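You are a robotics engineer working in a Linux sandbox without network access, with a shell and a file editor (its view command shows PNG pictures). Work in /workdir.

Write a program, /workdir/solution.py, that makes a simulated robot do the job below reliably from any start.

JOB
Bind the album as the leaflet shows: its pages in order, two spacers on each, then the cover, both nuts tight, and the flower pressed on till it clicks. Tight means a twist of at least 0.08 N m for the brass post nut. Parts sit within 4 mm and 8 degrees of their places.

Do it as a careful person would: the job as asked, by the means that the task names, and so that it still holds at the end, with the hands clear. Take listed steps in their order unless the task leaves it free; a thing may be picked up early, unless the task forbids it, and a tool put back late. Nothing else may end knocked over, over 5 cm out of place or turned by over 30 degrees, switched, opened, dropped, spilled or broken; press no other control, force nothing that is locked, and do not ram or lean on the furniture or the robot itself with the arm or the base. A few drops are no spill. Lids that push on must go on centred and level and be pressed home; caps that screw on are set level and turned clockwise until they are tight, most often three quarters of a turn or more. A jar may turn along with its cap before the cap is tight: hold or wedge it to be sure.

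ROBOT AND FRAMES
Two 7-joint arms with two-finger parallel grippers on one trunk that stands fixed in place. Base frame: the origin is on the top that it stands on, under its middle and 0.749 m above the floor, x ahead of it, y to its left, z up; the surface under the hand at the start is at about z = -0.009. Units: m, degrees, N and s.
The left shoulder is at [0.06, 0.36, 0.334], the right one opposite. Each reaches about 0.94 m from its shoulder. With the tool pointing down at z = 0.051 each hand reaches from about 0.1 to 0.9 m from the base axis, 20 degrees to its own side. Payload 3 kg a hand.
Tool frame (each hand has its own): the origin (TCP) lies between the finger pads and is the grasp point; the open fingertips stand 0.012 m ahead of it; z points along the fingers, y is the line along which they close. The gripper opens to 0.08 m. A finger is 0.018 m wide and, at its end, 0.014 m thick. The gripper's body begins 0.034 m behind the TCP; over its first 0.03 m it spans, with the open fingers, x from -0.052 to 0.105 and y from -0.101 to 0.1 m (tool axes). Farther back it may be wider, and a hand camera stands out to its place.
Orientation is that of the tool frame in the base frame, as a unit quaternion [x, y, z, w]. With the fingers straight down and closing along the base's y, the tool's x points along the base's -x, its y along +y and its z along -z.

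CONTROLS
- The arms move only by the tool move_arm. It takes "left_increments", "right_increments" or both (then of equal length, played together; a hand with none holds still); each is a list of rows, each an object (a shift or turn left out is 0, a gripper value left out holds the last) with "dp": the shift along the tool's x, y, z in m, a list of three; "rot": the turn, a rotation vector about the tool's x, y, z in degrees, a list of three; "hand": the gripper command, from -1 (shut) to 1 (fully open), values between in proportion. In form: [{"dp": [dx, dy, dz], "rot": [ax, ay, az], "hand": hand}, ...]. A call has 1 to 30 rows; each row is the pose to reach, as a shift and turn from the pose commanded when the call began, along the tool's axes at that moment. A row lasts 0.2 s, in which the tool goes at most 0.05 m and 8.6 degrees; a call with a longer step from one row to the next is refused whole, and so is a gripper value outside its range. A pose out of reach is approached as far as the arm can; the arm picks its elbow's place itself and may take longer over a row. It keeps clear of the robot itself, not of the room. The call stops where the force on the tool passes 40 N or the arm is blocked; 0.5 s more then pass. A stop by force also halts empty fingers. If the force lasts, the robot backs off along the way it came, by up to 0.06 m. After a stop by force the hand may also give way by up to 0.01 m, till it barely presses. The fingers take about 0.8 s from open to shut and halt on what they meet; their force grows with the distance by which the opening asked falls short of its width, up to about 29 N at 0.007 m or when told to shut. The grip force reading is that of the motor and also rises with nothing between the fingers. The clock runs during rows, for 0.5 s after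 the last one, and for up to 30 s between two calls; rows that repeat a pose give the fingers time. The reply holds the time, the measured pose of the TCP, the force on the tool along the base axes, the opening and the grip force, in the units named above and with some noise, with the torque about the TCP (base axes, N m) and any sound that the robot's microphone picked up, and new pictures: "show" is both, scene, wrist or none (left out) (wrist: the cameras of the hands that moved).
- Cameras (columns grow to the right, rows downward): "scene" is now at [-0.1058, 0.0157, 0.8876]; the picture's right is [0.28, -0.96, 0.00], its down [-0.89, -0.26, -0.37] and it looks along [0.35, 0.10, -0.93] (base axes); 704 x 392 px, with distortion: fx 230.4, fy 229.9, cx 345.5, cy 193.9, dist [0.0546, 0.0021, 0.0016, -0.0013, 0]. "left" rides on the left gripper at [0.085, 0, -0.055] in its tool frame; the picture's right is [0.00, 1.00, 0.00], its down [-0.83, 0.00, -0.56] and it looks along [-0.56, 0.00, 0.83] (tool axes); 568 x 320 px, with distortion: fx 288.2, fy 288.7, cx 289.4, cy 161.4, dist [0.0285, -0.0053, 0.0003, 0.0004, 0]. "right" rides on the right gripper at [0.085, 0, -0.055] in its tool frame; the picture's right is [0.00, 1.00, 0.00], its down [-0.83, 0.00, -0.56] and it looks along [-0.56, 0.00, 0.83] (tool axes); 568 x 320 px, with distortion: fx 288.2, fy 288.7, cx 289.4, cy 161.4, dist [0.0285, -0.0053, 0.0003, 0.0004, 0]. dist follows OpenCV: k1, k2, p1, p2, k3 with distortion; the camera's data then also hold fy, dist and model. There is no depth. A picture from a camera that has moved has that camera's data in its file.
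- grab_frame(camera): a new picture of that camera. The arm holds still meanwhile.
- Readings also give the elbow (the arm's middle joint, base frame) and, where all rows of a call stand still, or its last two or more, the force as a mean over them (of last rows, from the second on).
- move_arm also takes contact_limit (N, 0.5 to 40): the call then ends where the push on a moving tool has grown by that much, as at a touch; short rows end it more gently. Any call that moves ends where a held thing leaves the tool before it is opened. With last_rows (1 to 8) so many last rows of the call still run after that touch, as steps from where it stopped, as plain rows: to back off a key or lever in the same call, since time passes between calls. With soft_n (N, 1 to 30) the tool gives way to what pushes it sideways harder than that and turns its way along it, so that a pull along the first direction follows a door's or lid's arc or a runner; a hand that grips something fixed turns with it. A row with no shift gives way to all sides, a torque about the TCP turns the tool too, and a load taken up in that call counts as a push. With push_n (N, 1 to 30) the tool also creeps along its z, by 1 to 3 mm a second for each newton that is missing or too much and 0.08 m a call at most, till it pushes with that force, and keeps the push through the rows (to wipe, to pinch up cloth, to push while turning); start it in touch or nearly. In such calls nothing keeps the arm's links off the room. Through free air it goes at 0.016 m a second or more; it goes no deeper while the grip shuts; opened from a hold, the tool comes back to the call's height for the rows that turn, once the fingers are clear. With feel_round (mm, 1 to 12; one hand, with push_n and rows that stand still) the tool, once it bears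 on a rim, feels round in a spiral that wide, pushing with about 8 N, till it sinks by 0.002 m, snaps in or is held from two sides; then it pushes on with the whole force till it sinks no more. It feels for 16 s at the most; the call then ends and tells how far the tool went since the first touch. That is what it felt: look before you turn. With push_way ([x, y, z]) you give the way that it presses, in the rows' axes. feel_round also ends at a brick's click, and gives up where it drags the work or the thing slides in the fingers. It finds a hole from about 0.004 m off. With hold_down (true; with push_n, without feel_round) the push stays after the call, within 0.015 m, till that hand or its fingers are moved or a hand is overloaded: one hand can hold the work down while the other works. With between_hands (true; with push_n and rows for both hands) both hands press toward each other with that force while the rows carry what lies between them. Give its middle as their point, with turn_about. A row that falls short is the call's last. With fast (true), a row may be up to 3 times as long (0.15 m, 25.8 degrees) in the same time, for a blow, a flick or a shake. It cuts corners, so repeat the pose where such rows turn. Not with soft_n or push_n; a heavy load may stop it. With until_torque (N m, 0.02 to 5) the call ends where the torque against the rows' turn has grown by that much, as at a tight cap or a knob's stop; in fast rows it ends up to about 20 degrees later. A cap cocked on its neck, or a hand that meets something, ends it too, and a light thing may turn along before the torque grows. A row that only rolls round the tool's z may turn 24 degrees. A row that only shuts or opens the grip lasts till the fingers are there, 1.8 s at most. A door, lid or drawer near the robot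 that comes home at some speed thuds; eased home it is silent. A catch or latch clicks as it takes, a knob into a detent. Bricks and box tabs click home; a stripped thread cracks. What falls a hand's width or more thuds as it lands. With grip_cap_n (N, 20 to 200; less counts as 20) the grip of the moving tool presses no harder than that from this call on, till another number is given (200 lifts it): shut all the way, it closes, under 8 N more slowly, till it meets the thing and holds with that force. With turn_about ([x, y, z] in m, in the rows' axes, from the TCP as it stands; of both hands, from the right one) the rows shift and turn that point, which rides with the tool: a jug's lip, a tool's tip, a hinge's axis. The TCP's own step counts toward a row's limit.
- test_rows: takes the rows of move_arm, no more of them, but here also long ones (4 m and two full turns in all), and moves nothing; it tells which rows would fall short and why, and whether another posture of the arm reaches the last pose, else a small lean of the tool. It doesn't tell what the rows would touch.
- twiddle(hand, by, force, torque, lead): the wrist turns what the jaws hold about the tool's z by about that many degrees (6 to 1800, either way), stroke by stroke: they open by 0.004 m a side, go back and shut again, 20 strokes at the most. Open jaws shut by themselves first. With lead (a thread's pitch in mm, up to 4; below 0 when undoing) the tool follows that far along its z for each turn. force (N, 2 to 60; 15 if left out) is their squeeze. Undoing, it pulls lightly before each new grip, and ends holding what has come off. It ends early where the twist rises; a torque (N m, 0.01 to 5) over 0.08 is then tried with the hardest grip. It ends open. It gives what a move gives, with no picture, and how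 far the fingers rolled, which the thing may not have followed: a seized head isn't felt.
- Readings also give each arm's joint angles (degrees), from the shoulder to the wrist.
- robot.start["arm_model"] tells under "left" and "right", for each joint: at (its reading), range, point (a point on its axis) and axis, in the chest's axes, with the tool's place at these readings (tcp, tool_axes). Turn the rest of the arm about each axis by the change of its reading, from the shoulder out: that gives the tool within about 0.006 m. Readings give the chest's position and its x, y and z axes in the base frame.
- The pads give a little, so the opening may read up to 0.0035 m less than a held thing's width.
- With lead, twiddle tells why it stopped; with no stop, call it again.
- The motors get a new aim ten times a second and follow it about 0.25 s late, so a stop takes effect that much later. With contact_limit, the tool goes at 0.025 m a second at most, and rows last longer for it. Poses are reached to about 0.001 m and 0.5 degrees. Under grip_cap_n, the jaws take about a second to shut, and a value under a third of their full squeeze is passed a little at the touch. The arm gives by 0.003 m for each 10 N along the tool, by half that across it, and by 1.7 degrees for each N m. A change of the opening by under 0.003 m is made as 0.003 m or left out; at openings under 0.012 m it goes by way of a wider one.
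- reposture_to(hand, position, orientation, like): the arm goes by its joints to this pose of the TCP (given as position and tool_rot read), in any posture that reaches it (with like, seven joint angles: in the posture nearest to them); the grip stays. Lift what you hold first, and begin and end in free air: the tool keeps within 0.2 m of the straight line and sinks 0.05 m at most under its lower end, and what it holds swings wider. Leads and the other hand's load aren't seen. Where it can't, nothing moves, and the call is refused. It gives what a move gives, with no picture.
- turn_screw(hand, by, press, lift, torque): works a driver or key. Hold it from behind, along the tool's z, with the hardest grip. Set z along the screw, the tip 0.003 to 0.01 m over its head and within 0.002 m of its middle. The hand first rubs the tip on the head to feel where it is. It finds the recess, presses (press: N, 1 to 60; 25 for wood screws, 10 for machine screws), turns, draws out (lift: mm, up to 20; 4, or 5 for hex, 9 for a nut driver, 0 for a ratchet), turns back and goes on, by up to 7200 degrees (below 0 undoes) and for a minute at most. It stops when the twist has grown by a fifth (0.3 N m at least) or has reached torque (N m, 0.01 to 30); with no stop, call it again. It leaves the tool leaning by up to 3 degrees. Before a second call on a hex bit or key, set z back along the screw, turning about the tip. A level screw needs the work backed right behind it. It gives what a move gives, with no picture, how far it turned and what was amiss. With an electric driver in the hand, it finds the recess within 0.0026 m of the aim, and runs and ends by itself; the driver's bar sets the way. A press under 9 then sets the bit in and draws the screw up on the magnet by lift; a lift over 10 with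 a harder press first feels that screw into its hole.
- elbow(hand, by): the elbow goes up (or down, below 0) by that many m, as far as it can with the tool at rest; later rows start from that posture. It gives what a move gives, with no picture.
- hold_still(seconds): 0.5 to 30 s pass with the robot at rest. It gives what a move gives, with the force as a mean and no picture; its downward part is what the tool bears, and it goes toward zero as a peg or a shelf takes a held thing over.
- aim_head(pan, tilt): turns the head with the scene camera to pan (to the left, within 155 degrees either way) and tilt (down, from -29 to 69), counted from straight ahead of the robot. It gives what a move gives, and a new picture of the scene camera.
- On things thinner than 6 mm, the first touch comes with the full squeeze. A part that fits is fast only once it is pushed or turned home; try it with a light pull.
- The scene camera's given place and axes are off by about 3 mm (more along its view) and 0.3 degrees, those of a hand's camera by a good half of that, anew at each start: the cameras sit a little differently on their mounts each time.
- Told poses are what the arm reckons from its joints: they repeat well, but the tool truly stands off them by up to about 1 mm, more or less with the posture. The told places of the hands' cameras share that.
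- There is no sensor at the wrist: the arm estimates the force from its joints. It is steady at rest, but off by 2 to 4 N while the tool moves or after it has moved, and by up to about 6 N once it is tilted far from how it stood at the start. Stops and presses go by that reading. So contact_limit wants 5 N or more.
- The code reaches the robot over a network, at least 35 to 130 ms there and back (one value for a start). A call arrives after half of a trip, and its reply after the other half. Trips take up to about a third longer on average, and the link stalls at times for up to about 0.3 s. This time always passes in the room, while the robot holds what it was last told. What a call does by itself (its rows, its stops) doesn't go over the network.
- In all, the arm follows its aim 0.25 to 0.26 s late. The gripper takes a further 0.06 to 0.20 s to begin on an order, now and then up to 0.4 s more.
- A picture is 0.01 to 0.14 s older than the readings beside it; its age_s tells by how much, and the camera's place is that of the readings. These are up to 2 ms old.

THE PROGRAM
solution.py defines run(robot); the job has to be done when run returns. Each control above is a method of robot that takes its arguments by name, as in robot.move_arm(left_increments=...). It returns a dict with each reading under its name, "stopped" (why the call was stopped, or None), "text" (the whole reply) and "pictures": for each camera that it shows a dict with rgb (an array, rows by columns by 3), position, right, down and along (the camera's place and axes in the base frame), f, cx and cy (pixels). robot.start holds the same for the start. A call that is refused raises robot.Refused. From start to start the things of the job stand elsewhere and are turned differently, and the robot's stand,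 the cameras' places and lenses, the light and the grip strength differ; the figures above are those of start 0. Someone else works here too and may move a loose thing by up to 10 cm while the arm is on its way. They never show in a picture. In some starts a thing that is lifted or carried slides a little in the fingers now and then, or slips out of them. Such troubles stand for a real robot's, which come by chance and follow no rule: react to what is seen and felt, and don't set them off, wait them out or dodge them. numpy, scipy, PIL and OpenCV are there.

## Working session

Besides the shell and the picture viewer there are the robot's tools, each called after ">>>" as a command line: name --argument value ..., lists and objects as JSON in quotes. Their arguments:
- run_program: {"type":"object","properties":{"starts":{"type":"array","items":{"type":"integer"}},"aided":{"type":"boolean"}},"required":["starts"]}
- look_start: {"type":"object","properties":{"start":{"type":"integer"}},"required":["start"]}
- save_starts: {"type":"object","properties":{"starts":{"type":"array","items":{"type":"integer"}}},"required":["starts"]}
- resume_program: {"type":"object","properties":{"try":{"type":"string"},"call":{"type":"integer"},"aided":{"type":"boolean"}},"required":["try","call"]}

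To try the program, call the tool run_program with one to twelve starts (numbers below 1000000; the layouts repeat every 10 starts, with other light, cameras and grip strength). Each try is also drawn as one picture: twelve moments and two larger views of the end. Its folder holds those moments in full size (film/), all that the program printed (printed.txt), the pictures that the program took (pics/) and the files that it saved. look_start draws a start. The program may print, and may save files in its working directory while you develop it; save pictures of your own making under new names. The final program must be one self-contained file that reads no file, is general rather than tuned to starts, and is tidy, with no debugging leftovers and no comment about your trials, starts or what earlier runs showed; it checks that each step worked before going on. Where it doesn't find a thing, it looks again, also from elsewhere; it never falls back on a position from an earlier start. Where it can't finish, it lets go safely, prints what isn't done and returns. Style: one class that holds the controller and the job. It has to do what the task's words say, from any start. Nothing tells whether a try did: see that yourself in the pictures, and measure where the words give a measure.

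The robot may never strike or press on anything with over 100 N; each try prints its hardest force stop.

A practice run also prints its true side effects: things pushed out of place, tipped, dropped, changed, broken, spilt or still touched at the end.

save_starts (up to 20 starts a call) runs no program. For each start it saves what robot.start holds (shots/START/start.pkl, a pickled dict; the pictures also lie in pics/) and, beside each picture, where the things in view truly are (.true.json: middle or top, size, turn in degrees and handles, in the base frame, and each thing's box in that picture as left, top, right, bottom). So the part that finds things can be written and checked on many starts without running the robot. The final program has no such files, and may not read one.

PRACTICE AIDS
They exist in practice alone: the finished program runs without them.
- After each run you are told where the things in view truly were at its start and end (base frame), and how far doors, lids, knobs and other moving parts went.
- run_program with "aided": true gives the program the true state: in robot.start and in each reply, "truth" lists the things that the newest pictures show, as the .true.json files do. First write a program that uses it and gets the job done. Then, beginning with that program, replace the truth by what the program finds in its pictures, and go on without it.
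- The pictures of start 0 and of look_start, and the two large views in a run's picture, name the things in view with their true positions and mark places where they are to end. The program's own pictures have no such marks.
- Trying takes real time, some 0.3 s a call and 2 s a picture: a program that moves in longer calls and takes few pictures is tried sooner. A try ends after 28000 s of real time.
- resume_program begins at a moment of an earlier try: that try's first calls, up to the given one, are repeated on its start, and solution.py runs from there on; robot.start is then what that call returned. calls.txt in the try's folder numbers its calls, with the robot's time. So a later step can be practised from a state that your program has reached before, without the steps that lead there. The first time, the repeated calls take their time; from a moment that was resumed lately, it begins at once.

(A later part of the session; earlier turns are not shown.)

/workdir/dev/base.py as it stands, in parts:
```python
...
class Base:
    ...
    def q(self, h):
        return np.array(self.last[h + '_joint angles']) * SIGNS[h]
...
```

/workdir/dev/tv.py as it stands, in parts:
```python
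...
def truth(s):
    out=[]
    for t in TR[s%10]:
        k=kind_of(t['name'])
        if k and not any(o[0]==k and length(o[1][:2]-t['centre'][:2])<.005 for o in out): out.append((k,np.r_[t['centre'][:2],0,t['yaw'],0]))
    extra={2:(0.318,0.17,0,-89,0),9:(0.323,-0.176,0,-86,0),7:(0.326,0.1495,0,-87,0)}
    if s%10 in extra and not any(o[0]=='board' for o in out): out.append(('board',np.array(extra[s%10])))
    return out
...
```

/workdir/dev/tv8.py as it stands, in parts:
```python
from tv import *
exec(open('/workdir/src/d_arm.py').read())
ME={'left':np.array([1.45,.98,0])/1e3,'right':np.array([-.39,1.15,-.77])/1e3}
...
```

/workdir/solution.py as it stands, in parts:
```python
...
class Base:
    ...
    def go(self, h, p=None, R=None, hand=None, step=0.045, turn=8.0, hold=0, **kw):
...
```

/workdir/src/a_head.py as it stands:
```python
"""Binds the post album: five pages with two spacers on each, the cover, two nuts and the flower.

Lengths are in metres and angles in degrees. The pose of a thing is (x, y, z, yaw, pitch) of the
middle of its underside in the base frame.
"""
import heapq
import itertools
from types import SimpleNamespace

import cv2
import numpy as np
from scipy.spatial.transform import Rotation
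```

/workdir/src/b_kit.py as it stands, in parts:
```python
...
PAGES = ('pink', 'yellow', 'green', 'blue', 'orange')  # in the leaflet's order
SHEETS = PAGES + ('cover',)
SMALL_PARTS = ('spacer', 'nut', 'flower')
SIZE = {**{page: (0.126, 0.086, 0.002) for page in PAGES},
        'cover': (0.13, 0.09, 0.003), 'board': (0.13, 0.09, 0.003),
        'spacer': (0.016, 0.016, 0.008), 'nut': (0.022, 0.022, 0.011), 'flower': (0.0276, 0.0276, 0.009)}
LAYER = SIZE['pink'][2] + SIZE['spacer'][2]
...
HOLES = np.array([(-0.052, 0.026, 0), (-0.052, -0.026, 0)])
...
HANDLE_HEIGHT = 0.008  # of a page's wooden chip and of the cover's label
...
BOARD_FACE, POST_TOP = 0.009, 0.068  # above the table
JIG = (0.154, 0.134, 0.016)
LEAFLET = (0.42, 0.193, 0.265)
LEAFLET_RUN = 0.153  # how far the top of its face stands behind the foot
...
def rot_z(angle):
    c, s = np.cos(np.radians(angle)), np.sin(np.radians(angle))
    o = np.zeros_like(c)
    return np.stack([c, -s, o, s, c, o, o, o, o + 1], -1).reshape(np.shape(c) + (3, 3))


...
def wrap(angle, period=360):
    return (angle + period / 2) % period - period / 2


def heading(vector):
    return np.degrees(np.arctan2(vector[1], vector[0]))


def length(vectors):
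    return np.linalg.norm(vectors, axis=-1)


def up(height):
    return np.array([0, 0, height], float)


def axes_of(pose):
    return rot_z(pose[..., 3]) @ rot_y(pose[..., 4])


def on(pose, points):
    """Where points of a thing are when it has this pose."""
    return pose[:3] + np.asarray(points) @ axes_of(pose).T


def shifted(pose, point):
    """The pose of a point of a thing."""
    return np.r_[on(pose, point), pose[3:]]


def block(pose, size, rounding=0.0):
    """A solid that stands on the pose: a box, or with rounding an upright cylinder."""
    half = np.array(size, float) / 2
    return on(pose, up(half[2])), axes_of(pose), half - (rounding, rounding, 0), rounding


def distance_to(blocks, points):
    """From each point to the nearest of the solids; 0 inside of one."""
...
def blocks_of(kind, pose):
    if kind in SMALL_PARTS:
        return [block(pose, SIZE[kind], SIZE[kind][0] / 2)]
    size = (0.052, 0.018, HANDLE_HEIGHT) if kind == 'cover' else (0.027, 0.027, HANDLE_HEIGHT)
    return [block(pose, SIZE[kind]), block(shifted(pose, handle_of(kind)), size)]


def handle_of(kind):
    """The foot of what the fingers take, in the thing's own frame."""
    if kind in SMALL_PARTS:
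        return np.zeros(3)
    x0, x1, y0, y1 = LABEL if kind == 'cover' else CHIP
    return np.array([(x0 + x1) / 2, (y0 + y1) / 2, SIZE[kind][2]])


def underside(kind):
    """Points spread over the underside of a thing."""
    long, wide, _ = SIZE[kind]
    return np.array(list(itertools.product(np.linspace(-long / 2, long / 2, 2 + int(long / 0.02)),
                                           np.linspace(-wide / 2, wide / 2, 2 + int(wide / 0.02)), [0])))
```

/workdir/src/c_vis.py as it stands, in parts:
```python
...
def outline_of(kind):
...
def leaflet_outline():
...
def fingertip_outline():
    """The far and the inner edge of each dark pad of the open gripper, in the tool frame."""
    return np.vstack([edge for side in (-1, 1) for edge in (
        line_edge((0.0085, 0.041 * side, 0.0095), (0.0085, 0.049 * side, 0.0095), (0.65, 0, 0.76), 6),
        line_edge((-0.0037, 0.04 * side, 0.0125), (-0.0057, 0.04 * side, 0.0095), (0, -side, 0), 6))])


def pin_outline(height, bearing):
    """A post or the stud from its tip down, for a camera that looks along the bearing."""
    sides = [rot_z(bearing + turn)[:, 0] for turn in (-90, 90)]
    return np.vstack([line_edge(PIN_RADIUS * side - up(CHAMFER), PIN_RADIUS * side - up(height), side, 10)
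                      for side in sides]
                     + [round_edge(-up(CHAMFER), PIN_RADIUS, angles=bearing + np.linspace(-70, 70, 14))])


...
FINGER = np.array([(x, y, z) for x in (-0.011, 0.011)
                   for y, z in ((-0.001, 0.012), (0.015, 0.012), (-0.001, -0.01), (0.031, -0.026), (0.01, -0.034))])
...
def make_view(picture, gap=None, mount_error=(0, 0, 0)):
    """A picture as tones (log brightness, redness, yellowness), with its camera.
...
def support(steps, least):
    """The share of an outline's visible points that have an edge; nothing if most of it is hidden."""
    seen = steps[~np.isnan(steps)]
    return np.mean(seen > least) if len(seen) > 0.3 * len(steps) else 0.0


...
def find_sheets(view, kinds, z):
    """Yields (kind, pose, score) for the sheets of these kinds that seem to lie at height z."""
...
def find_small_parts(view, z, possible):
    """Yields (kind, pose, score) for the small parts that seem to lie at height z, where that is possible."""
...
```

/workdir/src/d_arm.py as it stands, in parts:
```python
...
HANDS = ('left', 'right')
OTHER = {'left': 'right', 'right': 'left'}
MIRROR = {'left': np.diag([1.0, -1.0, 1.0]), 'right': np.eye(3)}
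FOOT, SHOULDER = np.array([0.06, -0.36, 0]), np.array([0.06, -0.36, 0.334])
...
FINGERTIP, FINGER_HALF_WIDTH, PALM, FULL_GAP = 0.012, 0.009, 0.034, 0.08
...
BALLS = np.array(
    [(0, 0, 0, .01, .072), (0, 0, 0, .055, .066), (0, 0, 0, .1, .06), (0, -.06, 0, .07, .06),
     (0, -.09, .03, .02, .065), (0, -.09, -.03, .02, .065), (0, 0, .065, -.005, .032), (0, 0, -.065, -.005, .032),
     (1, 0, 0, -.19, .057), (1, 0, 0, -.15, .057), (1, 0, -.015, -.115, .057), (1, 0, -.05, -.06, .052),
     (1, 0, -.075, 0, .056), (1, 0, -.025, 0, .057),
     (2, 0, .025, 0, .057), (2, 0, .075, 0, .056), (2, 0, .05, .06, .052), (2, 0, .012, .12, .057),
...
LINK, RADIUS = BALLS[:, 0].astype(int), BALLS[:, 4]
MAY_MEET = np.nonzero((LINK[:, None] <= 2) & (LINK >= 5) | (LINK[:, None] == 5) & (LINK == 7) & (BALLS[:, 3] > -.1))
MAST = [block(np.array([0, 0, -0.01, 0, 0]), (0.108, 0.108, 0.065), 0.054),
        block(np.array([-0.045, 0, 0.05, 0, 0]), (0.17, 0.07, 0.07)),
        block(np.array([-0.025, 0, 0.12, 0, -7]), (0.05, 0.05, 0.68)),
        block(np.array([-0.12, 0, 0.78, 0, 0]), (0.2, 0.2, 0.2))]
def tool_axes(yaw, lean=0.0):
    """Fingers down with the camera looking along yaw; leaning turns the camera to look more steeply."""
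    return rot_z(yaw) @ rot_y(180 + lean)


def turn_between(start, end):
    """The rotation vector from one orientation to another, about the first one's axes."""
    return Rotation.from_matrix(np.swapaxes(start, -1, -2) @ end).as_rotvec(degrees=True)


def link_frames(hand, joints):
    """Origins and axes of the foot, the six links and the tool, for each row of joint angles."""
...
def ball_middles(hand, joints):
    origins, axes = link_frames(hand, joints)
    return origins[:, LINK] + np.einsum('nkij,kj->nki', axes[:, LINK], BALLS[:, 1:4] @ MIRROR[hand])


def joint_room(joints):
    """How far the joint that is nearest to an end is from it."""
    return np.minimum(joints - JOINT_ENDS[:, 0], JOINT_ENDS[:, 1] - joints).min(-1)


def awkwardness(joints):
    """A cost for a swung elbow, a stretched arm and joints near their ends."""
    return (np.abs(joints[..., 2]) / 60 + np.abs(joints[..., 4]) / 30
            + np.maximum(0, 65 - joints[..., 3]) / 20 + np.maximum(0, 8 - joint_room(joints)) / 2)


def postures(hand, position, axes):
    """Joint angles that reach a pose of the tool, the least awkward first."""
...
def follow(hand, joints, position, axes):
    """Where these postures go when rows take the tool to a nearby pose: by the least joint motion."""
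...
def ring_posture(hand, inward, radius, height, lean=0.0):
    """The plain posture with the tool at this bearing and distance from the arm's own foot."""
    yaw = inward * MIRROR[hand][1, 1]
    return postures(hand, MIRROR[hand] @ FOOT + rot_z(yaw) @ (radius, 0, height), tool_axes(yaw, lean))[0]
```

```bash
cd /workdir; cat > src/e_hold.py <<'E'
# ---------------------------------------------------------------------------- holding things

# For each kind: its width between the fingers, and the turn after which they fit on it again.
GRIPS = {'pink': (0.024, 90), 'yellow': (0.028, 36), 'green': (0.028, 60), 'blue': (0.027, 30),
         'orange': (0.023, 90), 'cover': (0.018, 180), 'spacer': (0.016, 15), 'nut': (0.022, 15),
         'flower': (0.025, 60)}
TIP_ROOM = 0.0015  # under the fingertips while they hold a thing
SIDE_ROOM = 0.005  # between each open finger and the thing


def tip_depth(lean):
    """How far the fingers reach below the TCP."""
    return FINGERTIP * np.cos(np.radians(lean)) + FINGER_HALF_WIDTH * abs(np.sin(np.radians(lean)))


def make_hold(hand, kind, turn=0, lean=0):
    """A way to hold a thing; grip is its pose from the TCP of a tool that has this lean and no yaw."""
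    place = -rot_z(turn) @ handle_of(kind) - up(tip_depth(lean) + TIP_ROOM)
    return SimpleNamespace(hand=hand, kind=kind, turn=turn, lean=lean, grip=np.r_[place, turn, 0])


def tool_for(hold, pose):
    """The tool's position and axes that put the held thing at this pose."""
    turn = axes_of(pose) @ axes_of(hold.grip).T
    return pose[:3] - turn @ hold.grip[:3], turn @ tool_axes(0, hold.lean)


def finger_points(gap):
    """Points on both fingers, in the tool frame."""
    one = np.vstack([FINGER, FINGER * (0, 1, 1)]) + (0, gap / 2, 0)
    return np.vstack([one, one * (1, -1, 1)])


def raised(pose, height):
    return pose + (0, 0, height, 0, 0)


def turned(pose, angle):
    return pose + (0, 0, 0, angle, 0)


E
cat > src/f_job.py <<'E'
# ---------------------------------------------------------------------------- the job

HOVER = 0.115  # height of the TCP over the table before it goes down to a thing
PARK = (-60, 0.36, 0.38)
SURVEY = [(inward, 0.35, 0.36, 8) for inward in (-45, 10, 60)] + [(inward, 0.27, 0.36, 32) for inward in (55, 0, -60)]
LEANS = ((0,), (15, -15), (30, -30), (40,), (48,))
# Room that an arm keeps from itself, from the other arm and from the furniture.
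WIDE_BERTH, CLOSE_BERTH = np.array([0.055, 0.05, 0.025]), np.array([0.03, 0.03, 0.005])
# Where a hole is tried in turn until it takes its pin.
SEARCH = [rot_z(turn) @ (radius, 0, 0) for radius, step in ((0, 360), (0.0016, 60), (0.003, 36))
          for turn in range(0, 360, step)]
TOUCH = 7  # N
TIGHT = 0.13  # N m


class AlbumBinder:
    """Drives the robot and binds the album. A step that goes wrong raises RuntimeError and is tried again."""

    def __init__(self, robot):
        self.robot = robot
        self.reading = robot.start
        self.mount_errors = {}
        self.table = 0.0
        self.board = None  # its pose, at the height of the table
        self.pile = BOARD_FACE  # height of what lies on the posts
        self.room = list(MAST)
        self.loose_sheets = list(SHEETS)
        self.things = []
        self.hold = None
        self.setbacks = 0
        self.dice = np.random.default_rng(0)

    # ------------------------------------------------------------------------ readings and plain moves

    def joints(self, hand):
        return np.array(self.reading[f'{hand}_joint angles'], float)

    def tool(self, hand):
        return (np.array(self.reading[f'{hand}_position'], float),
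                Rotation.from_quat(self.reading[f'{hand}_tool_rot']).as_matrix())

    def gap(self, hand):
        return self.reading[f'{hand}_finger_gap']

    def picture(self, camera):
        return self.robot.grab_frame(camera=camera)['pictures'][camera]

    def look(self, hand):
        return make_view(self.picture(hand), self.gap(hand), self.mount_errors[hand])

    def command(self, control, **arguments):
        """Calls a control of the robot and tells why it stopped early, if it did."""
        self.reading = getattr(self.robot, control)(**arguments)
        stopped = self.reading['stopped']
        if self.hold and ('left the' in (stopped or '') or self.gap(self.hold.hand) < 0.005):
            kind, self.hold = self.hold.kind, None
            raise RuntimeError(f'the {kind} slipped out of the fingers')
        return stopped

    def glide(self, hand, position, axes=None, step=0.025, **options):
        """Moves the tool in a straight line, in rows of about this length."""
        start, start_axes = self.tool(hand)
        shift = (position - start) @ start_axes
        turn = np.zeros(3) if axes is None else turn_between(start_axes, axes)
        count = int(np.clip(np.ceil(max(length(shift) / step, length(turn) / 6)), 1, 30))
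        rows = [{'dp': (share * shift).tolist(), 'rot': (share * turn).tolist()}
                for share in np.arange(1, count + 1) / count]
        return self.command('move_arm', **{f'{hand}_increments': rows}, **options)

    def carry(self, pose, **options):
        return self.glide(self.hold.hand, *tool_for(self.hold, pose), **options)

    def set_gap(self, hand, gap):
        self.command('move_arm', **{f'{hand}_increments': [{'hand': float(2 * gap / FULL_GAP - 1)}]})

    def hover_over(self, position, axes):
        """Where the tool waits above a place: straight up at first, then back along the fingers."""
        rise = self.table + HOVER - position[2]
        return position + up(min(rise, 0.03)) + axes[:, 2] / axes[2, 2] * max(rise - 0.03, 0)

    def rise(self, hand):
        position, axes = self.tool(hand)
        hover = self.hover_over(position, axes)
        if length((hover - position)[:2]) > 0.005:
            self.glide(hand, position + up(0.03), step=0.01)
        if hover[2] > position[2] + 0.005:
            self.glide(hand, hover, step=0.02)

    def let_go(self):
        hold, self.hold = self.hold, None
        self.set_gap(hold.hand, GRIPS[hold.kind][0] + 2 * SIDE_ROOM)
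        self.rise(hold.hand)

    # ------------------------------------------------------------------------ ways for the arms

    def solids(self):
        """The furniture, the table and the album as far as it is bound."""
        if self.board is None:
            return self.room
        return (self.room + [block(raised(self.board, -0.1), (3, 3, 0.1))] + self.album())

    def album(self):
        return ([block(self.board, JIG), block(self.board, (*SIZE['board'][:2], self.pile + HANDLE_HEIGHT))]
                + [block(shifted(self.board, hole), (0.006, 0.006, POST_TOP + 0.004)) for hole in HOLES])

    def spare_room(self, hand, joints, solids):
        """For each posture, the distance of the arm from itself, from the other arm and from the solids."""
        balls, others = ball_middles(hand, joints), ball_middles(OTHER[hand], self.joints(OTHER[hand]))
        first, second = MAY_MEET
        return np.c_[(length(balls[:, first] - balls[:, second]) - RADIUS[first] - RADIUS[second]).min(1),
                     (length(balls[:, :, None] - others) - RADIUS[:, None] - RADIUS).min((1, 2)),
                     (distance_to(solids, balls[:, SWINGING]) - RADIUS[SWINGING]).min(1)]

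    def room_on_the_way(self, hand, joints):
        """The same beyond the wide berth, and that of the fingers with what they hold."""
        points = finger_points(self.gap(hand))
        if self.hold and self.hold.hand == hand:
            points = np.vstack([points, on(self.hold.grip, underside(self.hold.kind)) @ tool_axes(0, self.hold.lean)])
        origins, axes = link_frames(hand, joints)
        points = origins[:, 7:] + points @ axes[:, 7].transpose(0, 2, 1)
        free = np.minimum(distance_to(self.solids() + FEET, points), points[..., 2] - self.table - 0.03)
        return np.c_[self.spare_room(hand, joints, self.solids()) - WIDE_BERTH, free.min(1) - 0.02]

    def route(self, hand, goal):
        """The postures through which an arm gets to the goal, by straight moves of its joints."""
        ends = np.array([self.joints(hand), goal])
        least = np.minimum(0, self.room_on_the_way(hand, ends).min(0)) - 0.004
        rings = [ring_posture(hand, 0, radius, height) for radius in (0.35, 0.43, 0.52) for height in (0.16, 0.26, 0.38)]
        nodes = np.array([*ends] + [[q1, *ring[1:6], q7] for q1 in (*np.linspace(*ends[:, 0], 4), -30, 0, 30)
                                    for ring in rings for q7 in (*ends[:, 6], 0)])
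        nodes = nodes[(self.room_on_the_way(hand, nodes) > least).all(1)]
        effort = 40 + length((nodes[:, None] - nodes) * (1, 1, 1, 1, 0.5, 0.5, 0.3))
        effort *= 1 + self.setbacks * self.dice.random(effort.shape)

        def is_free(first, last):
            joints = np.linspace(first, last, 3 + int(np.abs(last - first).max() / 3))
            way = link_frames(hand, joints)[0][:, 7]
            return (length(way - np.linspace(way[0], way[-1], len(way))).max() < 0.17
                    and way[:, 2].min() > min(way[0, 2], way[-1, 2]) - 0.04
                    and (self.room_on_the_way(hand, joints) > least).all())

        queue, reached = [(0, 0, [0])], set()
        while queue:
            _, cost, path = heapq.heappop(queue)
            if path[-1] in reached or len(path) > 1 and not is_free(*nodes[path[-2:]]):
                continue
            if path[-1] == 1:
                return nodes[path[1:]]
            reached.add(path[-1])
            for node in set(range(len(nodes))) - reached:
                further = cost + effort[path[-1], node]
                heapq.heappush(queue, (further + (node != 1) * effort[node, 1], further, path + [node]))
        raise RuntimeError(f'the {hand} arm has no free way')

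    def travel(self, hand, goal):
        """Takes an arm to a posture through free air."""
        if np.abs(goal - self.joints(hand)).max() < 1.5:
            return
        for joints in self.route(hand, goal):
            origins, axes = link_frames(hand, joints)
            stopped = self.command('reposture_to', hand=hand, position=origins[0, 7].tolist(), like=joints.tolist(),
                                   orientation=Rotation.from_matrix(axes[0, 7]).as_quat().tolist())
            if stopped:
                raise RuntimeError(f'the {hand} arm was stopped on its way: {stopped}')

    def park(self, hand):
        self.travel(hand, ring_posture(hand, *PARK))

    def go_to(self, way):
        self.park(OTHER[way.hold.hand])
        self.travel(way.hold.hand, way.joints)

    def way_to(self, hold, pose, neighbours=None):
        """The posture from which the hand gets down to a thing at this pose, with its cost; None if there is none.

        Without neighbours to keep the fingers clear of, the pose is one on the album."""
        position, axes = tool_for(hold, pose)
        free, solids = 0.02, self.room
        if neighbours is not None:
            fingers = position + finger_points(GRIPS[hold.kind][0] + 2 * SIDE_ROOM) @ axes.T
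            free, solids = min(free, distance_to(neighbours, fingers).min()), self.solids()
        if free < 0.002:
            return None
        hover = self.hover_over(position, axes)
        above = postures(hold.hand, hover, axes)[:60]
        above = above[(self.spare_room(hold.hand, above, solids) > WIDE_BERTH).all(1)] if len(above) else above
        below, cost = above, awkwardness(above) + 100 * (0.02 - free) + 3 * self.setbacks * self.dice.random()
        for point in (*np.linspace(hover, position + up(0.03), 3)[1:], position - up(0.004)):
            if not len(above):
                return None
            below = follow(hold.hand, below, point, axes)
            spare = (self.spare_room(hold.hand, below, solids) - CLOSE_BERTH).min(1)
            good = (spare > 0) & (joint_room(below) > 3)
            above, below, cost = above[good], below[good], (cost + 30 * np.maximum(0.02 - spare, 0))[good]
        if not len(above):
            return None
        return SimpleNamespace(hold=hold, pose=pose, joints=above[cost.argmin()], cost=cost.min())

    def neighbours(self, pose):
        """The solids around a thing that lies at this pose."""
        return self.room + self.album() + [solid for thing in self.things
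                                           if 0 < length((thing.pose - pose)[:2]) < 0.2
                                           for solid in blocks_of(thing.kind, thing.pose)]

    def ways_to_take(self, kind, pose, holds):
        neighbours = self.neighbours(pose)
        turns = range(0, 360, GRIPS[kind][1]) if kind in SMALL_PARTS else (0,)
        return [way for hold in holds for turn in turns if (way := self.way_to(hold, turned(pose, turn), neighbours))]

    # ------------------------------------------------------------------------ finding things

    def unfold(self):
        """Takes both hands from where they start up to their parking places."""
        for hand in HANDS:
            x, y, z = self.tool(hand)[0]
            self.glide(hand, np.array([x, y, max(z, 0.33)]), step=0.04)
            self.glide(hand, np.array([min(x, 0.44), y, 0.36]), step=0.04)
        for hand in sorted(HANDS, key=lambda side: abs(self.joints(side)[0])):
            self.travel(hand, ring_posture(hand, 0, *PARK[1:]))
            self.park(hand)

    def survey(self):
        """Looks over the table with both hands and lists the loose parts."""
        views = []
        for hand in HANDS:
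            self.rise(hand)
            self.park(hand)
        for hand in HANDS:
            self.set_gap(hand, FULL_GAP)
            pictures = []
            for stop in SURVEY:
                self.travel(hand, ring_posture(hand, *stop))
                pictures.append(self.picture(hand))
            self.park(hand)
            self.mount_errors[hand] = mount_error_of(pictures)
            views += [make_view(picture, FULL_GAP, self.mount_errors[hand]) for picture in pictures]
        if self.board is None:
            self.find_workplace(views)
        found = [one for view in views for one in find_sheets(view, self.loose_sheets, self.table)
                 if length((one[1] - self.board)[:2]) > 0.03]
        found += [one for view in views for one in find_small_parts(view, self.table, self.may_lie_at)]
        self.things = merged(found)

    def find_workplace(self, views):
        """Finds the table's height, the board in its jig and the leaflet, and sets the bounds of the work."""
        pages = merged(one for view in views for one in find_sheets(view, PAGES, self.table))
        if not pages:
            raise RuntimeError('no page is in view')
        self.table = np.median([fit(views, page.kind, outline_of(page.kind), page.pose,
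                                    (0.005, 0.005, 0.008, 1, 0))[0][2] for page in pages])
        teal = merged(one for view in views
                      for one in find_sheets(view, ['board'], self.table + BOARD_FACE - SIZE['board'][2]))
        covers = [one[1] for view in views for one in find_sheets(view, ['cover'], self.table) if one[2] > 0.6]
        boards = [thing.pose for thing in teal if all(length((thing.pose - cover)[:2]) > 0.05 for cover in covers)]
        if not boards:
            raise RuntimeError('the back board is not in view')
        board = np.r_[boards[0][:2], self.table, wrap(boards[0][3] + 90, 180) - 90, 0]
        self.command('aim_head', pan=0, tilt=66)
        leaflet, _ = fit([make_view(self.reading['pictures']['scene'])], 'leaflet', leaflet_outline(),
                         shifted(board, (0, 0.25, 0)), (0.02, 0.05, 0, 3, 0))
        leaflet, steps = fit(views, 'leaflet', leaflet_outline(), leaflet, (0.006, 0.006, 0, 1, 0))
        if np.mean(steps[~np.isnan(steps)] > 0.1) < 0.5:
            raise RuntimeError('the leaflet is not in view')
        self.board, self.room = board, MAST + surroundings(board, leaflet)

    def may_lie_at(self, point):
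        return point[0] > -0.1 and distance_to(self.room + FEET + self.album(), point + up(0.004)) > 0

    def confirm(self, hand, kind, pose, doubt):
        """Where exactly a thing lies that should be near this pose."""
        pose, score = judge(self.look(hand), kind, pose, doubt)
        if score < 0.6:
            raise RuntimeError(f'the {kind} is no longer where it was')
        return pose

    def measure_posts(self, view):
        """Sets the board's pose by the tips of its posts, as this hand sees them."""
        middle = HOLES.mean(0) + up(POST_TOP)
        rough = shifted(self.board, middle)
        height = min(0.03, POST_TOP - self.pile - 0.001)
        outline = np.vstack([pin_outline(height, heading(on(self.board, hole) - view.position) - rough[3])
                             + np.r_[0, hole[1], np.zeros(5)] for hole in HOLES])
        pose, steps = fit([view], 'post', outline, rough, (0.002, 0.002, 0.001, 1, 0))
        if support(steps, 0.1) < 0.6:
            raise RuntimeError('the posts are not in view')
        self.board = shifted(pose, -middle)

    def visit_posts(self, hand):
        """Takes the empty hand to a place with a good view of the posts."""
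        above = on(self.board, HOLES.mean(0) + up(HOVER))
        found = np.vstack([postures(hand, above + rot_z(yaw) @ (0.035, 0, 0), tool_axes(yaw, lean))[:20]
                           for yaw in self.board[3] + np.array([0, 180]) for lean in (0, 10)])
        found = found[(self.spare_room(hand, found, self.solids()) > WIDE_BERTH).all(1)]
        self.park(OTHER[hand])
        self.travel(hand, found[awkwardness(found).argmin()])

    def examine(self, view):
        """Measures how the thing sits in the fingers; tells how far it has moved there since the last time."""
        hold = self.hold
        turn = tool_axes(0, hold.lean) @ view.tool_axes.T
        local = SimpleNamespace(**{**vars(view), 'position': turn @ (view.position - view.tcp), 'axes': view.axes @ turn.T})
        spread = (0.001, 0.001, 0.001, 2, 2) if hold.kind in SHEETS else (0.001, 0.0005, 0, 2 * (hold.kind == 'flower'), 0)
        grip, steps = fit([local], hold.kind, outline_of(hold.kind), hold.grip, spread)
        moved = length(on(grip, underside(hold.kind)) - on(hold.grip, underside(hold.kind))).max()
        hold.grip = grip
        return moved

    # ------------------------------------------------------------------------ fetching things

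    def pick(self, way):
        hold, pose = way.hold, way.pose
        hand, width = hold.hand, GRIPS[hold.kind][0]
        self.go_to(way)
        self.things = [thing for thing in self.things if length((thing.pose - pose)[:2]) > 0]
        self.set_gap(hand, width + 2 * SIDE_ROOM)
        pose = self.confirm(hand, hold.kind, pose, 0.003)
        self.glide(hand, *tool_for(hold, raised(pose, 0.03)))
        pose = self.confirm(hand, hold.kind, pose, 0.001)
        position, axes = tool_for(hold, pose)
        if self.glide(hand, position + up(0.003), axes, step=0.004, contact_limit=TOUCH + 2):
            raise RuntimeError(f'the fingers met something above the {hold.kind}')
        self.glide(hand, position - up(0.008), axes, step=0.001, contact_limit=TOUCH)
        ground = self.tool(hand)[0][2]
        position[2] = ground + TIP_ROOM
        for _ in range(3):
            if length(position - self.tool(hand)[0]) > 0.0005:
                self.glide(hand, position, axes)
        self.set_gap(hand, 0)
        if abs(self.gap(hand) - width + 0.001) > 0.003:
            self.set_gap(hand, width + 2 * SIDE_ROOM)
            raise RuntimeError(f'the fingers did not get the {hold.kind}')
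        self.hold = make_hold(hand, hold.kind, hold.turn, hold.lean)
        self.hold.grip[2] += position[2] - self.tool(hand)[0][2]
        self.examine(self.look(hand))
        self.rise(hand)

    def set_down(self, wanted):
        """Lays the held thing on a free place from which it can be taken with one of the wanted holds."""
        hold = self.hold
        yaws = range(0, 360, 30) if hold.kind in SHEETS else (0,)
        poses = np.array([(x, self.board[1] + y, self.table, yaw, 0) for x in np.arange(0.1, 0.62, 0.025)
                          for y in np.arange(-0.45, 0.46, 0.025) for yaw in yaws])
        solids = self.room + FEET + self.album() + [one for thing in self.things
                                                    for one in blocks_of(thing.kind, thing.pose)]
        free = distance_to(solids, poses[:, None, :3] + underside(hold.kind) @ axes_of(poses).transpose(0, 2, 1)).min(1)
        reach = np.min([np.abs(length(poses[:, :2] - (MIRROR[one.hand] @ FOOT)[:2]) - 0.45) for one in wanted], 0)
        cost = (length(poses[:, :3] - self.tool(hold.hand)[0]) - 8 * np.minimum(free, 0.045)
                + 8 * np.maximum(reach - 0.1, 0))
        for pose in poses[free > 0.015][np.argsort(cost[free > 0.015])][:300]:
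            ways = self.ways_to_take(hold.kind, pose, wanted) and self.ways_to_take(hold.kind, pose, [hold])
            if ways:
                break
        else:
            raise RuntimeError(f'there is no free place for the {hold.kind}')
        way = min(ways, key=self.effort)
        self.go_to(way)
        self.carry(raised(way.pose, 0.03))
        self.carry(raised(way.pose, 0.003), step=0.004, contact_limit=TOUCH + 2)
        self.carry(raised(way.pose, -0.003), step=0.001, contact_limit=TOUCH)
        self.let_go()
        self.things.append(SimpleNamespace(kind=hold.kind, pose=way.pose, score=np.inf))

    def effort(self, way):
        hand = way.hold.hand
        return way.cost + np.abs(way.joints - self.joints(hand)).max() / 200

    def fetch(self, kind, seats, before=None):
        """Gets a thing of this kind into a hand and brings it over one of the seats, which is returned.

        A thing that can't be taken as it must be held is first laid down elsewhere."""
        deliveries = {}
        for hand, turn in itertools.product(HANDS, (0, 180) if kind in SHEETS else (0,)):
            ways = [way for seat in seats if (way := self.way_to(make_hold(hand, kind, turn), seat))]
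            if ways:
                deliveries[hand, turn] = min(ways, key=lambda way: way.cost)
        if not deliveries:
            raise RuntimeError(f'no arm reaches the place for the {kind}')
        easiest = min(way.cost for way in deliveries.values())
        wanted = [way.hold for way in deliveries.values() if way.cost < easiest + 1.5]
        for _ in range(3):
            poses = [thing.pose for thing in self.things if thing.kind == kind]
            ways = [way for pose in poses for way in self.ways_to_take(kind, pose, wanted)]
            if ways:
                way = min(ways, key=lambda one: self.effort(one) + deliveries[one.hold.hand, one.hold.turn].cost)
                if before:
                    before(way.hold.hand)
                self.pick(way)
                delivery = deliveries[way.hold.hand, way.hold.turn]
                self.go_to(delivery)
                return delivery.pose
            turns = range(0, 360, GRIPS[kind][1]) if kind in SHEETS else (0,)
            for leans in LEANS:
                holds = [make_hold(hand, kind, turn, lean) for hand in HANDS for turn in turns for lean in leans]
                ways = ways or [way for pose in poses for way in self.ways_to_take(kind, pose, holds)]
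            if not ways:
                raise RuntimeError(f'no {kind} is within reach')
            self.pick(min(ways, key=self.effort))
            self.set_down(wanted)
        raise RuntimeError(f'the {kind} can not be held as it must be')

    # ------------------------------------------------------------------------ binding

    def line_up(self, pose):
        """Brings the held thing to just above a pose, in steps that each correct the last."""
        for height in (0.012, 0.007, 0.003):
            self.carry(raised(pose, height), step=0.008)

    def thread(self, seat):
        """Lowers the held sheet or spacer over the posts and lets it go."""
        hold = self.hold
        top = np.r_[seat[:2], self.board[2] + POST_TOP, seat[3:]]
        for miss in SEARCH:
            aim = shifted(top, miss)
            self.line_up(aim)
            self.carry(raised(aim, -0.006), step=0.001, contact_limit=TOUCH)
            if hold.kind in SHEETS:
                self.examine(self.look(hold.hand))
            position, axes = self.tool(hold.hand)
            hole = on(hold.grip, HOLES.mean(0) * (hold.kind in SHEETS))
            if (position + axes @ tool_axes(0).T @ hole)[2] < top[2] - 0.003:
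                break
            self.glide(hold.hand, position + up(0.012))
        else:
            raise RuntimeError(f'the {hold.kind} does not go over the post')
        lowest = max(tool_for(hold, seat)[0][2], top[2] - (0.038 if hold.kind in SHEETS else PALM - 0.003))
        self.glide(hold.hand, np.r_[position[:2], lowest], step=0.004, contact_limit=2 * TOUCH)
        self.let_go()
        return judge(self.look(hold.hand), hold.kind, seat)

    def add_sheet(self, kind):
        def measure(hand):
            self.visit_posts(hand)
            self.measure_posts(self.look(hand))

        self.fetch(kind, [raised(self.board, self.pile)], measure)
        self.examine(self.look(self.hold.hand))
        self.thread(raised(self.board, self.pile))
        self.loose_sheets.remove(kind)
        self.pile += LAYER if kind in PAGES else SIZE[kind][2]

    def seats_on_post(self, hole, height):
        return [turned(shifted(self.board, hole + up(height)), side + turn) for side in (0, 180) for turn in (0, -25, 25)]

    def add_spacer(self, hole):
        height = self.pile - SIZE['spacer'][2]
        seat = self.fetch('spacer', self.seats_on_post(hole, height))
        view = self.look(self.hold.hand)
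        self.examine(view)
        self.measure_posts(view)
        self.thread(np.r_[on(self.board, hole + up(height)), seat[3:]])

    def steps(self):
        for page in PAGES:
            yield f'the {page} page', self.add_sheet, page
            for hole, post in zip(HOLES, ('far', 'near')):
                yield f'the {post} spacer on the {page} page', self.add_spacer, hole
        yield 'the cover', self.add_sheet, 'cover'

    def recover(self):
        if self.hold:
            self.rise(self.hold.hand)
            self.set_down([make_hold(self.hold.hand, self.hold.kind, self.hold.turn)])
        self.survey()

    def bind(self):
        self.unfold()
        self.survey()
        for name, step, argument in self.steps():
            for self.setbacks in range(3):
                try:
                    if self.setbacks:
                        self.recover()
                    step(argument)
                    break
                except (RuntimeError, self.robot.Refused) as trouble:
                    print(f'{name}: {trouble}')
            else:
                print(f'Not done: {name}')
                break
        for hand in HANDS:
            self.rise(hand)
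            self.park(hand)


def run(robot):
    AlbumBinder(robot).bind()
E
python - <<'E'
import re
p='/workdir/src/d_arm.py'; s=open(p).read()
s=s.replace("MAST = [","SWINGING = (LINK >= 3) & ((LINK < 7) | (BALLS[:, 3] < -PALM))  # all that sweeps the room, but for the fingers\nFEET = [block(np.r_[MIRROR[hand] @ FOOT - up(0.02), 0, 0], (0.15, 0.15, 0.4), 0.075) for hand in HANDS]\nMAST = [")
open(p,'w').write(s)
p='/workdir/src/c_vis.py'; s=open(p).read()
s=s.rstrip('\n')+'''


def merged(found):
    """One thing for each group of sightings at the same place, the surest first."""
    things = []
    for kind, pose, score in sorted((one for one in found if one[2] > 0.35), key=lambda one: -one[2]):
        same = [thing for thing in things if thing.kind == kind and length((thing.pose - pose)[:2]) < 0.8 * SIZE[kind][1]]
        if same:
            same[0].score += score
        else:
            things.append(SimpleNamespace(kind=kind, pose=pose, score=score))
    return sorted(things, key=lambda thing: -thing.score)


def mount_error_of(pictures):
    """How far a hand's camera sits from its told place, in tool axes, by the open fingers in its pictures."""
    errors = []
    for view in map(make_view, pictures):
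        outline = fingertip_outline()
        outline[:, :3], outline[:, 3:6] = outline[:, :3] @ view.tool_axes.T, outline[:, 3:6] @ view.tool_axes.T
        pose, _ = fit([view], 'finger', outline, np.r_[view.tcp, 0, 0], (0.002, 0.002, 0.002, 0, 0))
        errors.append((view.tcp - pose[:3]) @ view.tool_axes)
    return np.median(errors, 0)


'''
open(p,'w').write(s)
p='/workdir/src/b_kit.py'; s=open(p).read()
s=s.rstrip('\n')+'''


def surroundings(board, leaflet):
    """Solids for the leaflet, for all that is behind it and for the workplaces to either side."""
    wide, deep, high = LEAFLET
    slope = np.degrees(np.arctan2(LEAFLET_RUN, high))
    face = shifted(leaflet, (0, -deep / 2 - 0.002, 0)) + (0, 0, 0, 90, slope)
    solids = [block(shifted(face, (deep / 2, 0, 0)), (deep, wide, np.hypot(high, LEAFLET_RUN))),
              block(shifted(leaflet, (0, deep / 2 + 0.12, 0)), (3, 0.2, 1.2))]
    for side in (-1, 1):
        solids += [block(shifted(board, (side * 1.13, 0, 0)), (1, 2, 0.07)),
                   block(shifted(board, (side * 1.2, 0.48, 0)), (1, 1, 0.28))]
    return solids


'''
open(p,'w').write(s)
E
cat > dev/wrap.py <<'E'


# ======================= dev only
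import time as _time, traceback as _tb, pickle as _pk, builtins as _bi
_log = open('log.txt', 'w')
np.set_printoptions(suppress=True, linewidth=220, precision=4, legacy='1.25')
def L(*a): _bi.print(*a, file=_log, flush=True)
def print(*a): L('PRINT', *a); _bi.print(*[str(x)[:110] for x in a])
def mm(p): return np.r_[np.asarray(p[:3]) * 1000, p[3:]].round(2)
_fit, _judge = fit, judge
_verbose = [False]
def fit(views, kind, outline, pose, spread):
    p, s = _fit(views, kind, outline, pose, spread)
    if _verbose[0]: L('   fit', kind, mm(p), 'd', mm(p - pose), 'sup %.2f vis %.2f med %.2f' % (support(s, .1), np.isfinite(s).mean(), np.nanmedian(s) if np.isfinite(s).any() else 0))
    return p, s
def judge(*a, **k):
    r = _judge(*a, **k)
    if _verbose[0]: L('   judge', a[1], '%.2f' % r[1])
    return r
class Spy:
    def __init__(s, robot): s.r = robot; s.n = 0; s.start = robot.start; s.Refused = robot.Refused
    def __getattr__(s, name):
        def call(**k):
            s.n += 1
            h = k.get('hand') or k.get('camera') or ('left' if 'left_increments' in k else 'right')
            try: r = getattr(s.r, name)(**k)
            except s.Refused as e: L(f'  #{s.n} REFUSED', name, h, e); raise
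            if name in ('grab_frame', 'test_rows'): L(f'  #{s.n}', name, h); return r
            ex = {a: b for a, b in k.items() if a not in ('hand', 'position', 'orientation', 'like') and 'increments' not in a}
            rows = k.get(h + '_increments')
            if rows: ex['n'] = len(rows); ex.update({a: (np.array(b) * (1000 if a == 'dp' else 1)).round(1).tolist() for a, b in rows[-1].items()})
            other = [l for l in r['text'].split('\n') if not l.startswith(('time', 'left_', 'right_', 'chest', 'head', 'left joints', 'right joints'))]
            L(f'  #{s.n}', name, h, ex, 't', r['time'], (np.array(r[h + '_position']) * 1000).round(1), 'F', r[h + '_force'], 'T', r[h + '_wrist_torque'][2], 'gap', r[h + '_finger_gap'], 'q', np.round(r[h + '_joint angles']).astype(int), ('TEXT ' + ' | '.join(other)) if other else '', ('STOP ' + r['stopped']) if r['stopped'] else '')
            return r
        return call
class Dev(AlbumBinder):
    def survey(s):
        _verbose[0] = False; t = _time.process_time(); AlbumBinder.survey(s); _verbose[0] = True
        L('SURVEY cpu %.1f' % (_time.process_time() - t), 'table', s.table, 'board', mm(s.board), {h: mm(e) for h, e in s.mount_errors.items()})
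        for t in s.things: L('    thing', t.kind, mm(t.pose), '%.2f' % t.score)
    def save(s):
        _pk.dump({k: v for k, v in vars(s).items() if k not in ('robot', 'reading')}, open(f'state_{s.robot.n}.pkl', 'wb'))
def _trace(name):
    f = getattr(Dev, name)
    def g(s, *a, **k):
        def show(x):
            if hasattr(x, 'joints'): return f'{x.hold.hand} {x.hold.kind} turn {x.hold.turn} lean {x.hold.lean} {mm(x.pose)} cost {x.cost:.2f}'
            return mm(x) if isinstance(x, np.ndarray) else x if isinstance(x, (str, float, int)) else ''
        L(name.upper(), *[show(x) for x in a], f'[call {s.robot.n} t {s.reading["time"]} cpu {_time.process_time():.0f}]')
        if name.startswith('add_'): s.save()
        r = f(s, *a, **k)
        if isinstance(r, (float, bool, np.bool_)): L('  ', name, '->', r)
        return r
    setattr(Dev, name, g)
for _n in dir(Dev):
    if _n.startswith(('add_', 'is_')) or _n in ('pick', 'set_down', 'thread', 'recover', 'examine', 'measure_posts', 'let_go', 'tighten', 'press', 'turn_over'): _trace(_n)
def run(robot):
    d = Dev(Spy(robot))
    try:
        if 'experiment' in globals(): _verbose[0] = True; experiment(d)
        else: d.bind()
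    except Exception: L(_tb.format_exc()); _bi.print(_tb.format_exc()[-300:])
    L('END', d.reading['time'], _time.process_time())
E
cat > mk.sh <<'E'
#!/bin/bash
# mk.sh final | dev [extra files]
cd /workdir; cat src/[a-f]_*.py > solution.py
if [ "$1" = dev ]; then shift; cat dev/wrap.py "$@" >> solution.py; fi
python -c "import ast;ast.parse(open('solution.py').read())"; wc -l solution.py
E
chmod +x mk.sh; ./mk.sh dev; tail -c 200 src/d_arm.py | cat -A | tail -4; grep -h "left the" runs/*/log.txt | cut -c1-400 | grep -o ".\{60\}left the.*" | sort | uniq | head -5
```

```text
1134 solution.py
    yaw = inward * MIRROR[hand][1, 1]$
    return postures(hand, MIRROR[hand] @ FOOT + rot_z(yaw) @ (radius, 0, height), tool_axes(yaw, lean))[0]$
$
$
 59.0] t 113.8 stopped in row 4 (left hand): the held thing left the tool; the commanded pose is now the measured one
```

```bash
cd /workdir/dev; cat > mock.py <<'E'
import sys,time,glob,pickle
exec(''.join(open(f).read() for f in sorted(glob.glob('/workdir/src/[a-f]_*.py'))))
import tv
np.set_printoptions(suppress=True,linewidth=220,precision=3,legacy='1.25')
class R:
    class Refused(Exception): pass
    start={}
def judge(view,kind,pose,doubt=0): return pose,1.0
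class Mock(AlbumBinder):
    def __init__(s,L,jit=0):
        AlbumBinder.__init__(s,R); s.q={h:ring_posture(h,*PARK) for h in HANDS}; s.g={h:.08 for h in HANDS}; s.n=0; s.nrep=0; s.out=[]
        T=tv.truth(L); s.board=[p for k,p in T if k=='board'][0].astype(float)
        lf=[p for k,p in T if k=='leaflet']; lf=lf[0] if lf else shifted(s.board,(0,.25,0))
        lf=lf.copy(); lf[3]=wrap(lf[3]+90,90)-90
        s.room=MAST+surroundings(s.board,lf); s.things=[SimpleNamespace(kind=k,pose=p,score=1) for k,p in T if k not in('board','leaflet')]
        s.reading={'text':'click','stopped':None}
    def joints(s,h): return s.q[h]
    def tool(s,h): o,a=link_frames(h,s.q[h]); return o[0,7],a[0,7]
    def gap(s,h): return s.g[h]
    def look(s,h): return None
    def unfold(s): pass
    def survey(s): pass
    def confirm(s,hand,kind,pose,doubt): s.kind=kind; return pose
    def measure_posts(s,v): pass
    def examine(s,v): return 0
    def set_gap(s,h,g): s.g[h]=g or GRIPS[s.kind][0]-.001
    def command(s,c,**k):
        s.nrep+=1; s.q[k['hand']]=np.array(k['like'])
    def glide(s,h,p,axes=None,step=0,**o):
        p0,a0=s.tool(h); axes=a0 if axes is None else axes; p=p.copy(); p[2]=max(p[2],.012)
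        for x in np.linspace(p0,p,4)[1:]: s.q[h]=follow(h,s.q[h][None],x,axes)[0]
    def pick(s,way):
        s.out.append(f"{way.hold.kind[:3]}:{way.hold.hand[0]}{way.hold.turn if way.hold.turn else ''}{'/%d'%way.hold.lean if way.hold.lean else ''}({way.cost:.1f})"); AlbumBinder.pick(s,way)
    def set_down(s,w): s.out.append('>'); AlbumBinder.set_down(s,w)
if __name__=='__main__':
  for L in map(int,sys.argv[1:]):
    t=time.time(); m=Mock(L); m.bind(); print('L',L,'cpu %.0f'%(time.time()-t),'rep',m.nrep,' '.join(m.out),flush=True)
E
export OMP_NUM_THREADS=1 OPENBLAS_NUM_THREADS=1; (timeout 550 python mock.py 0 1 2 3 4 > /tmp/m1 2>&1 &  timeout 550 python mock.py 5 6 7 8 9 > /tmp/m2 2>&1; wait); cat /tmp/m1 /tmp/m2 | tail -60
```

```text
the far spacer on the pink page: the left arm has no free way
the far spacer on the pink page: the left arm has no free way
the far spacer on the pink page: the left arm has no free way
Not done: the far spacer on the pink page
L 0 cpu 169 rep 13 pin:l(0.0) spa:l(0.0) > spa:l(0.6) > spa:l(0.5)
the pink page: the left arm has no free way
the pink page: the left arm has no free way
the pink page: the left arm has no free way
Not done: the pink page
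L 1 cpu 276 rep 12 pin:l180(0.0) > pin:l180(2.2) > pin:l(3.3)
the far spacer on the pink page: the left arm has no free way
the far spacer on the pink page: the left arm has no free way
the far spacer on the pink page: the left arm has no free way
Not done: the far spacer on the pink page
L 5 cpu 233 rep 9 pin:l(2.6) spa:l(0.0) > >
the pink page: the left arm has no free way
the pink page: the left arm has no free way
the pink page: the left arm has no free way
Not done: the pink page
L 6 cpu 211 rep 0 pin:l270(3.3) pin:l270(3.7) pin:l270(4.6)
```

```bash
cd /workdir/dev; export OMP_NUM_THREADS=1 OPENBLAS_NUM_THREADS=1; cat > dbg.py <<'E'
from mock import *
import cProfile
m=Mock(1)
def route(hand,goal):
    ends=np.array([m.joints(hand),goal]); print(hand,ends.round(0)); t=time.time()
    J=np.linspace(*ends,9); print(np.c_[m.room_on_the_way(hand,J),link_frames(hand,J)[0][:,7]]); 
    try: r=AlbumBinder.route(m,hand,goal)
    except RuntimeError: print('fail',time.time()-t); sys.exit()
    print(len(r),time.time()-t); return r
m.route=route
print(m.board,[ (b[0].round(3),b[2].round(3)) for b in m.room[4:]])
m.bind()
E
timeout 200 python dbg.py
```

```text
[  0.343  -0.066   0.    -94.      0.   ] [(array([ 0.643, -0.102,  0.084]), array([0.096, 0.21 , 0.153])), (array([ 0.797, -0.12 ,  0.6  ]), array([1.5, 0.1, 0.6])), (array([0.422, 1.061, 0.035]), array([0.5  , 1.   , 0.035])), (array([0.906, 1.098, 0.14 ]), array([0.5 , 0.5 , 0.14])), (array([ 0.264, -1.193,  0.035]), array([0.5  , 1.   , 0.035])), (array([ 0.738, -1.297,  0.14 ]), array([0.5 , 0.5 , 0.14]))]
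left [[-60. -36.  -0. 145.   0.  70.   0.]
 [ 28.  19.  28. 131. -22.  42. -21.]]
[[ 0.     0.303  0.121  0.099  0.24   0.672  0.38 ]
 [ 0.     0.329  0.084  0.044  0.323  0.642  0.356]
 [ 0.     0.349  0.061  0.02   0.401  0.586  0.328]
 [ 0.     0.362  0.051  0.045  0.465  0.506  0.296]
 [ 0.001  0.366  0.114  0.136  0.508  0.404  0.262]
 [ 0.001  0.361  0.126  0.147  0.52   0.287  0.226]
 [ 0.001  0.347  0.066  0.073  0.498  0.165  0.188]
 [ 0.002  0.253  0.046  0.055  0.438  0.049  0.151]
 [ 0.001  0.163  0.059  0.019  0.344 -0.049  0.115]]
2 0.07646632194519043
left [[ 28.  19.  28. 131. -22.  42. -21.]
 [ 14.  11.   0. 143.   0.  26. -12.]]
[[ 0.001  0.163  0.059  0.019  0.344 -0.049  0.115]
 [ 0.001  0.192  0.048  0.009  0.375 -0.02   0.112]
 [ 0.002  0.224  0.045  0.006  0.403  0.012  0.11 ]
 [ 0.002  0.257  0.032  0.019  0.429  0.046  0.109]
 [ 0.001  0.291  0.021  0.028  0.453  0.081  0.109]
 [ 0.001  0.326  0.025  0.023  0.474  0.119  0.109]
 [ 0.001  0.34   0.034  0.048  0.492  0.159  0.111]
 [ 0.001  0.349  0.045  0.05   0.507  0.201  0.113]
 [ 0.001  0.358  0.072  0.053  0.517  0.243  0.115]]
1 0.05024552345275879
left [[  14.   11.   -0.  143.    0.   26.  -12.]
 [  27.   23.   31.  127.  -22.   34. -200.]]
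[[ 0.001  0.358  0.072  0.021  0.517  0.243  0.115]
 [-0.005  0.349  0.04  -0.02   0.511  0.196  0.112]
 [-0.012  0.339 -0.009 -0.014  0.5    0.148  0.109]
 [-0.012  0.32  -0.011  0.005  0.484  0.101  0.107]
 [-0.012  0.283  0.004 -0.001  0.463  0.055  0.106]
 [-0.003  0.246  0.005 -0.001  0.438  0.011  0.106]
 [ 0.008  0.21   0.034  0.     0.409 -0.032  0.107]
 [ 0.015  0.175  0.057  0.004  0.376 -0.072  0.11 ]
 [ 0.001  0.142  0.077  0.008  0.34  -0.11   0.115]]
fail 88.00448536872864
```

```bash
cd /workdir/dev; export OMP_NUM_THREADS=1; python - <<'E'
from mock import *
a,b=MAY_MEET; w=(LINK[a]==5)
for q6 in (-33,-20,-10,0,10,20,30,60,90,120,150,179):
    J=np.array([[0,0,0,120,0,q6,q7] for q7 in range(-209,120,5)]); B=ball_middles('right',J)
    d=(length(B[:,a[w]]-B[:,b[w]])-RADIUS[a[w]]-RADIUS[b[w]]).min(1); print(q6,d.min().round(3),J[d.argmin(),6])
E
```

```text
-33 0.042 -94
-20 0.042 -94
-10 0.042 -94
0 0.042 -94
10 0.042 -94
20 0.042 -94
30 0.042 -94
60 0.042 -94
90 0.042 -94
120 0.042 -94
150 0.029 26
179 -0.027 41
```

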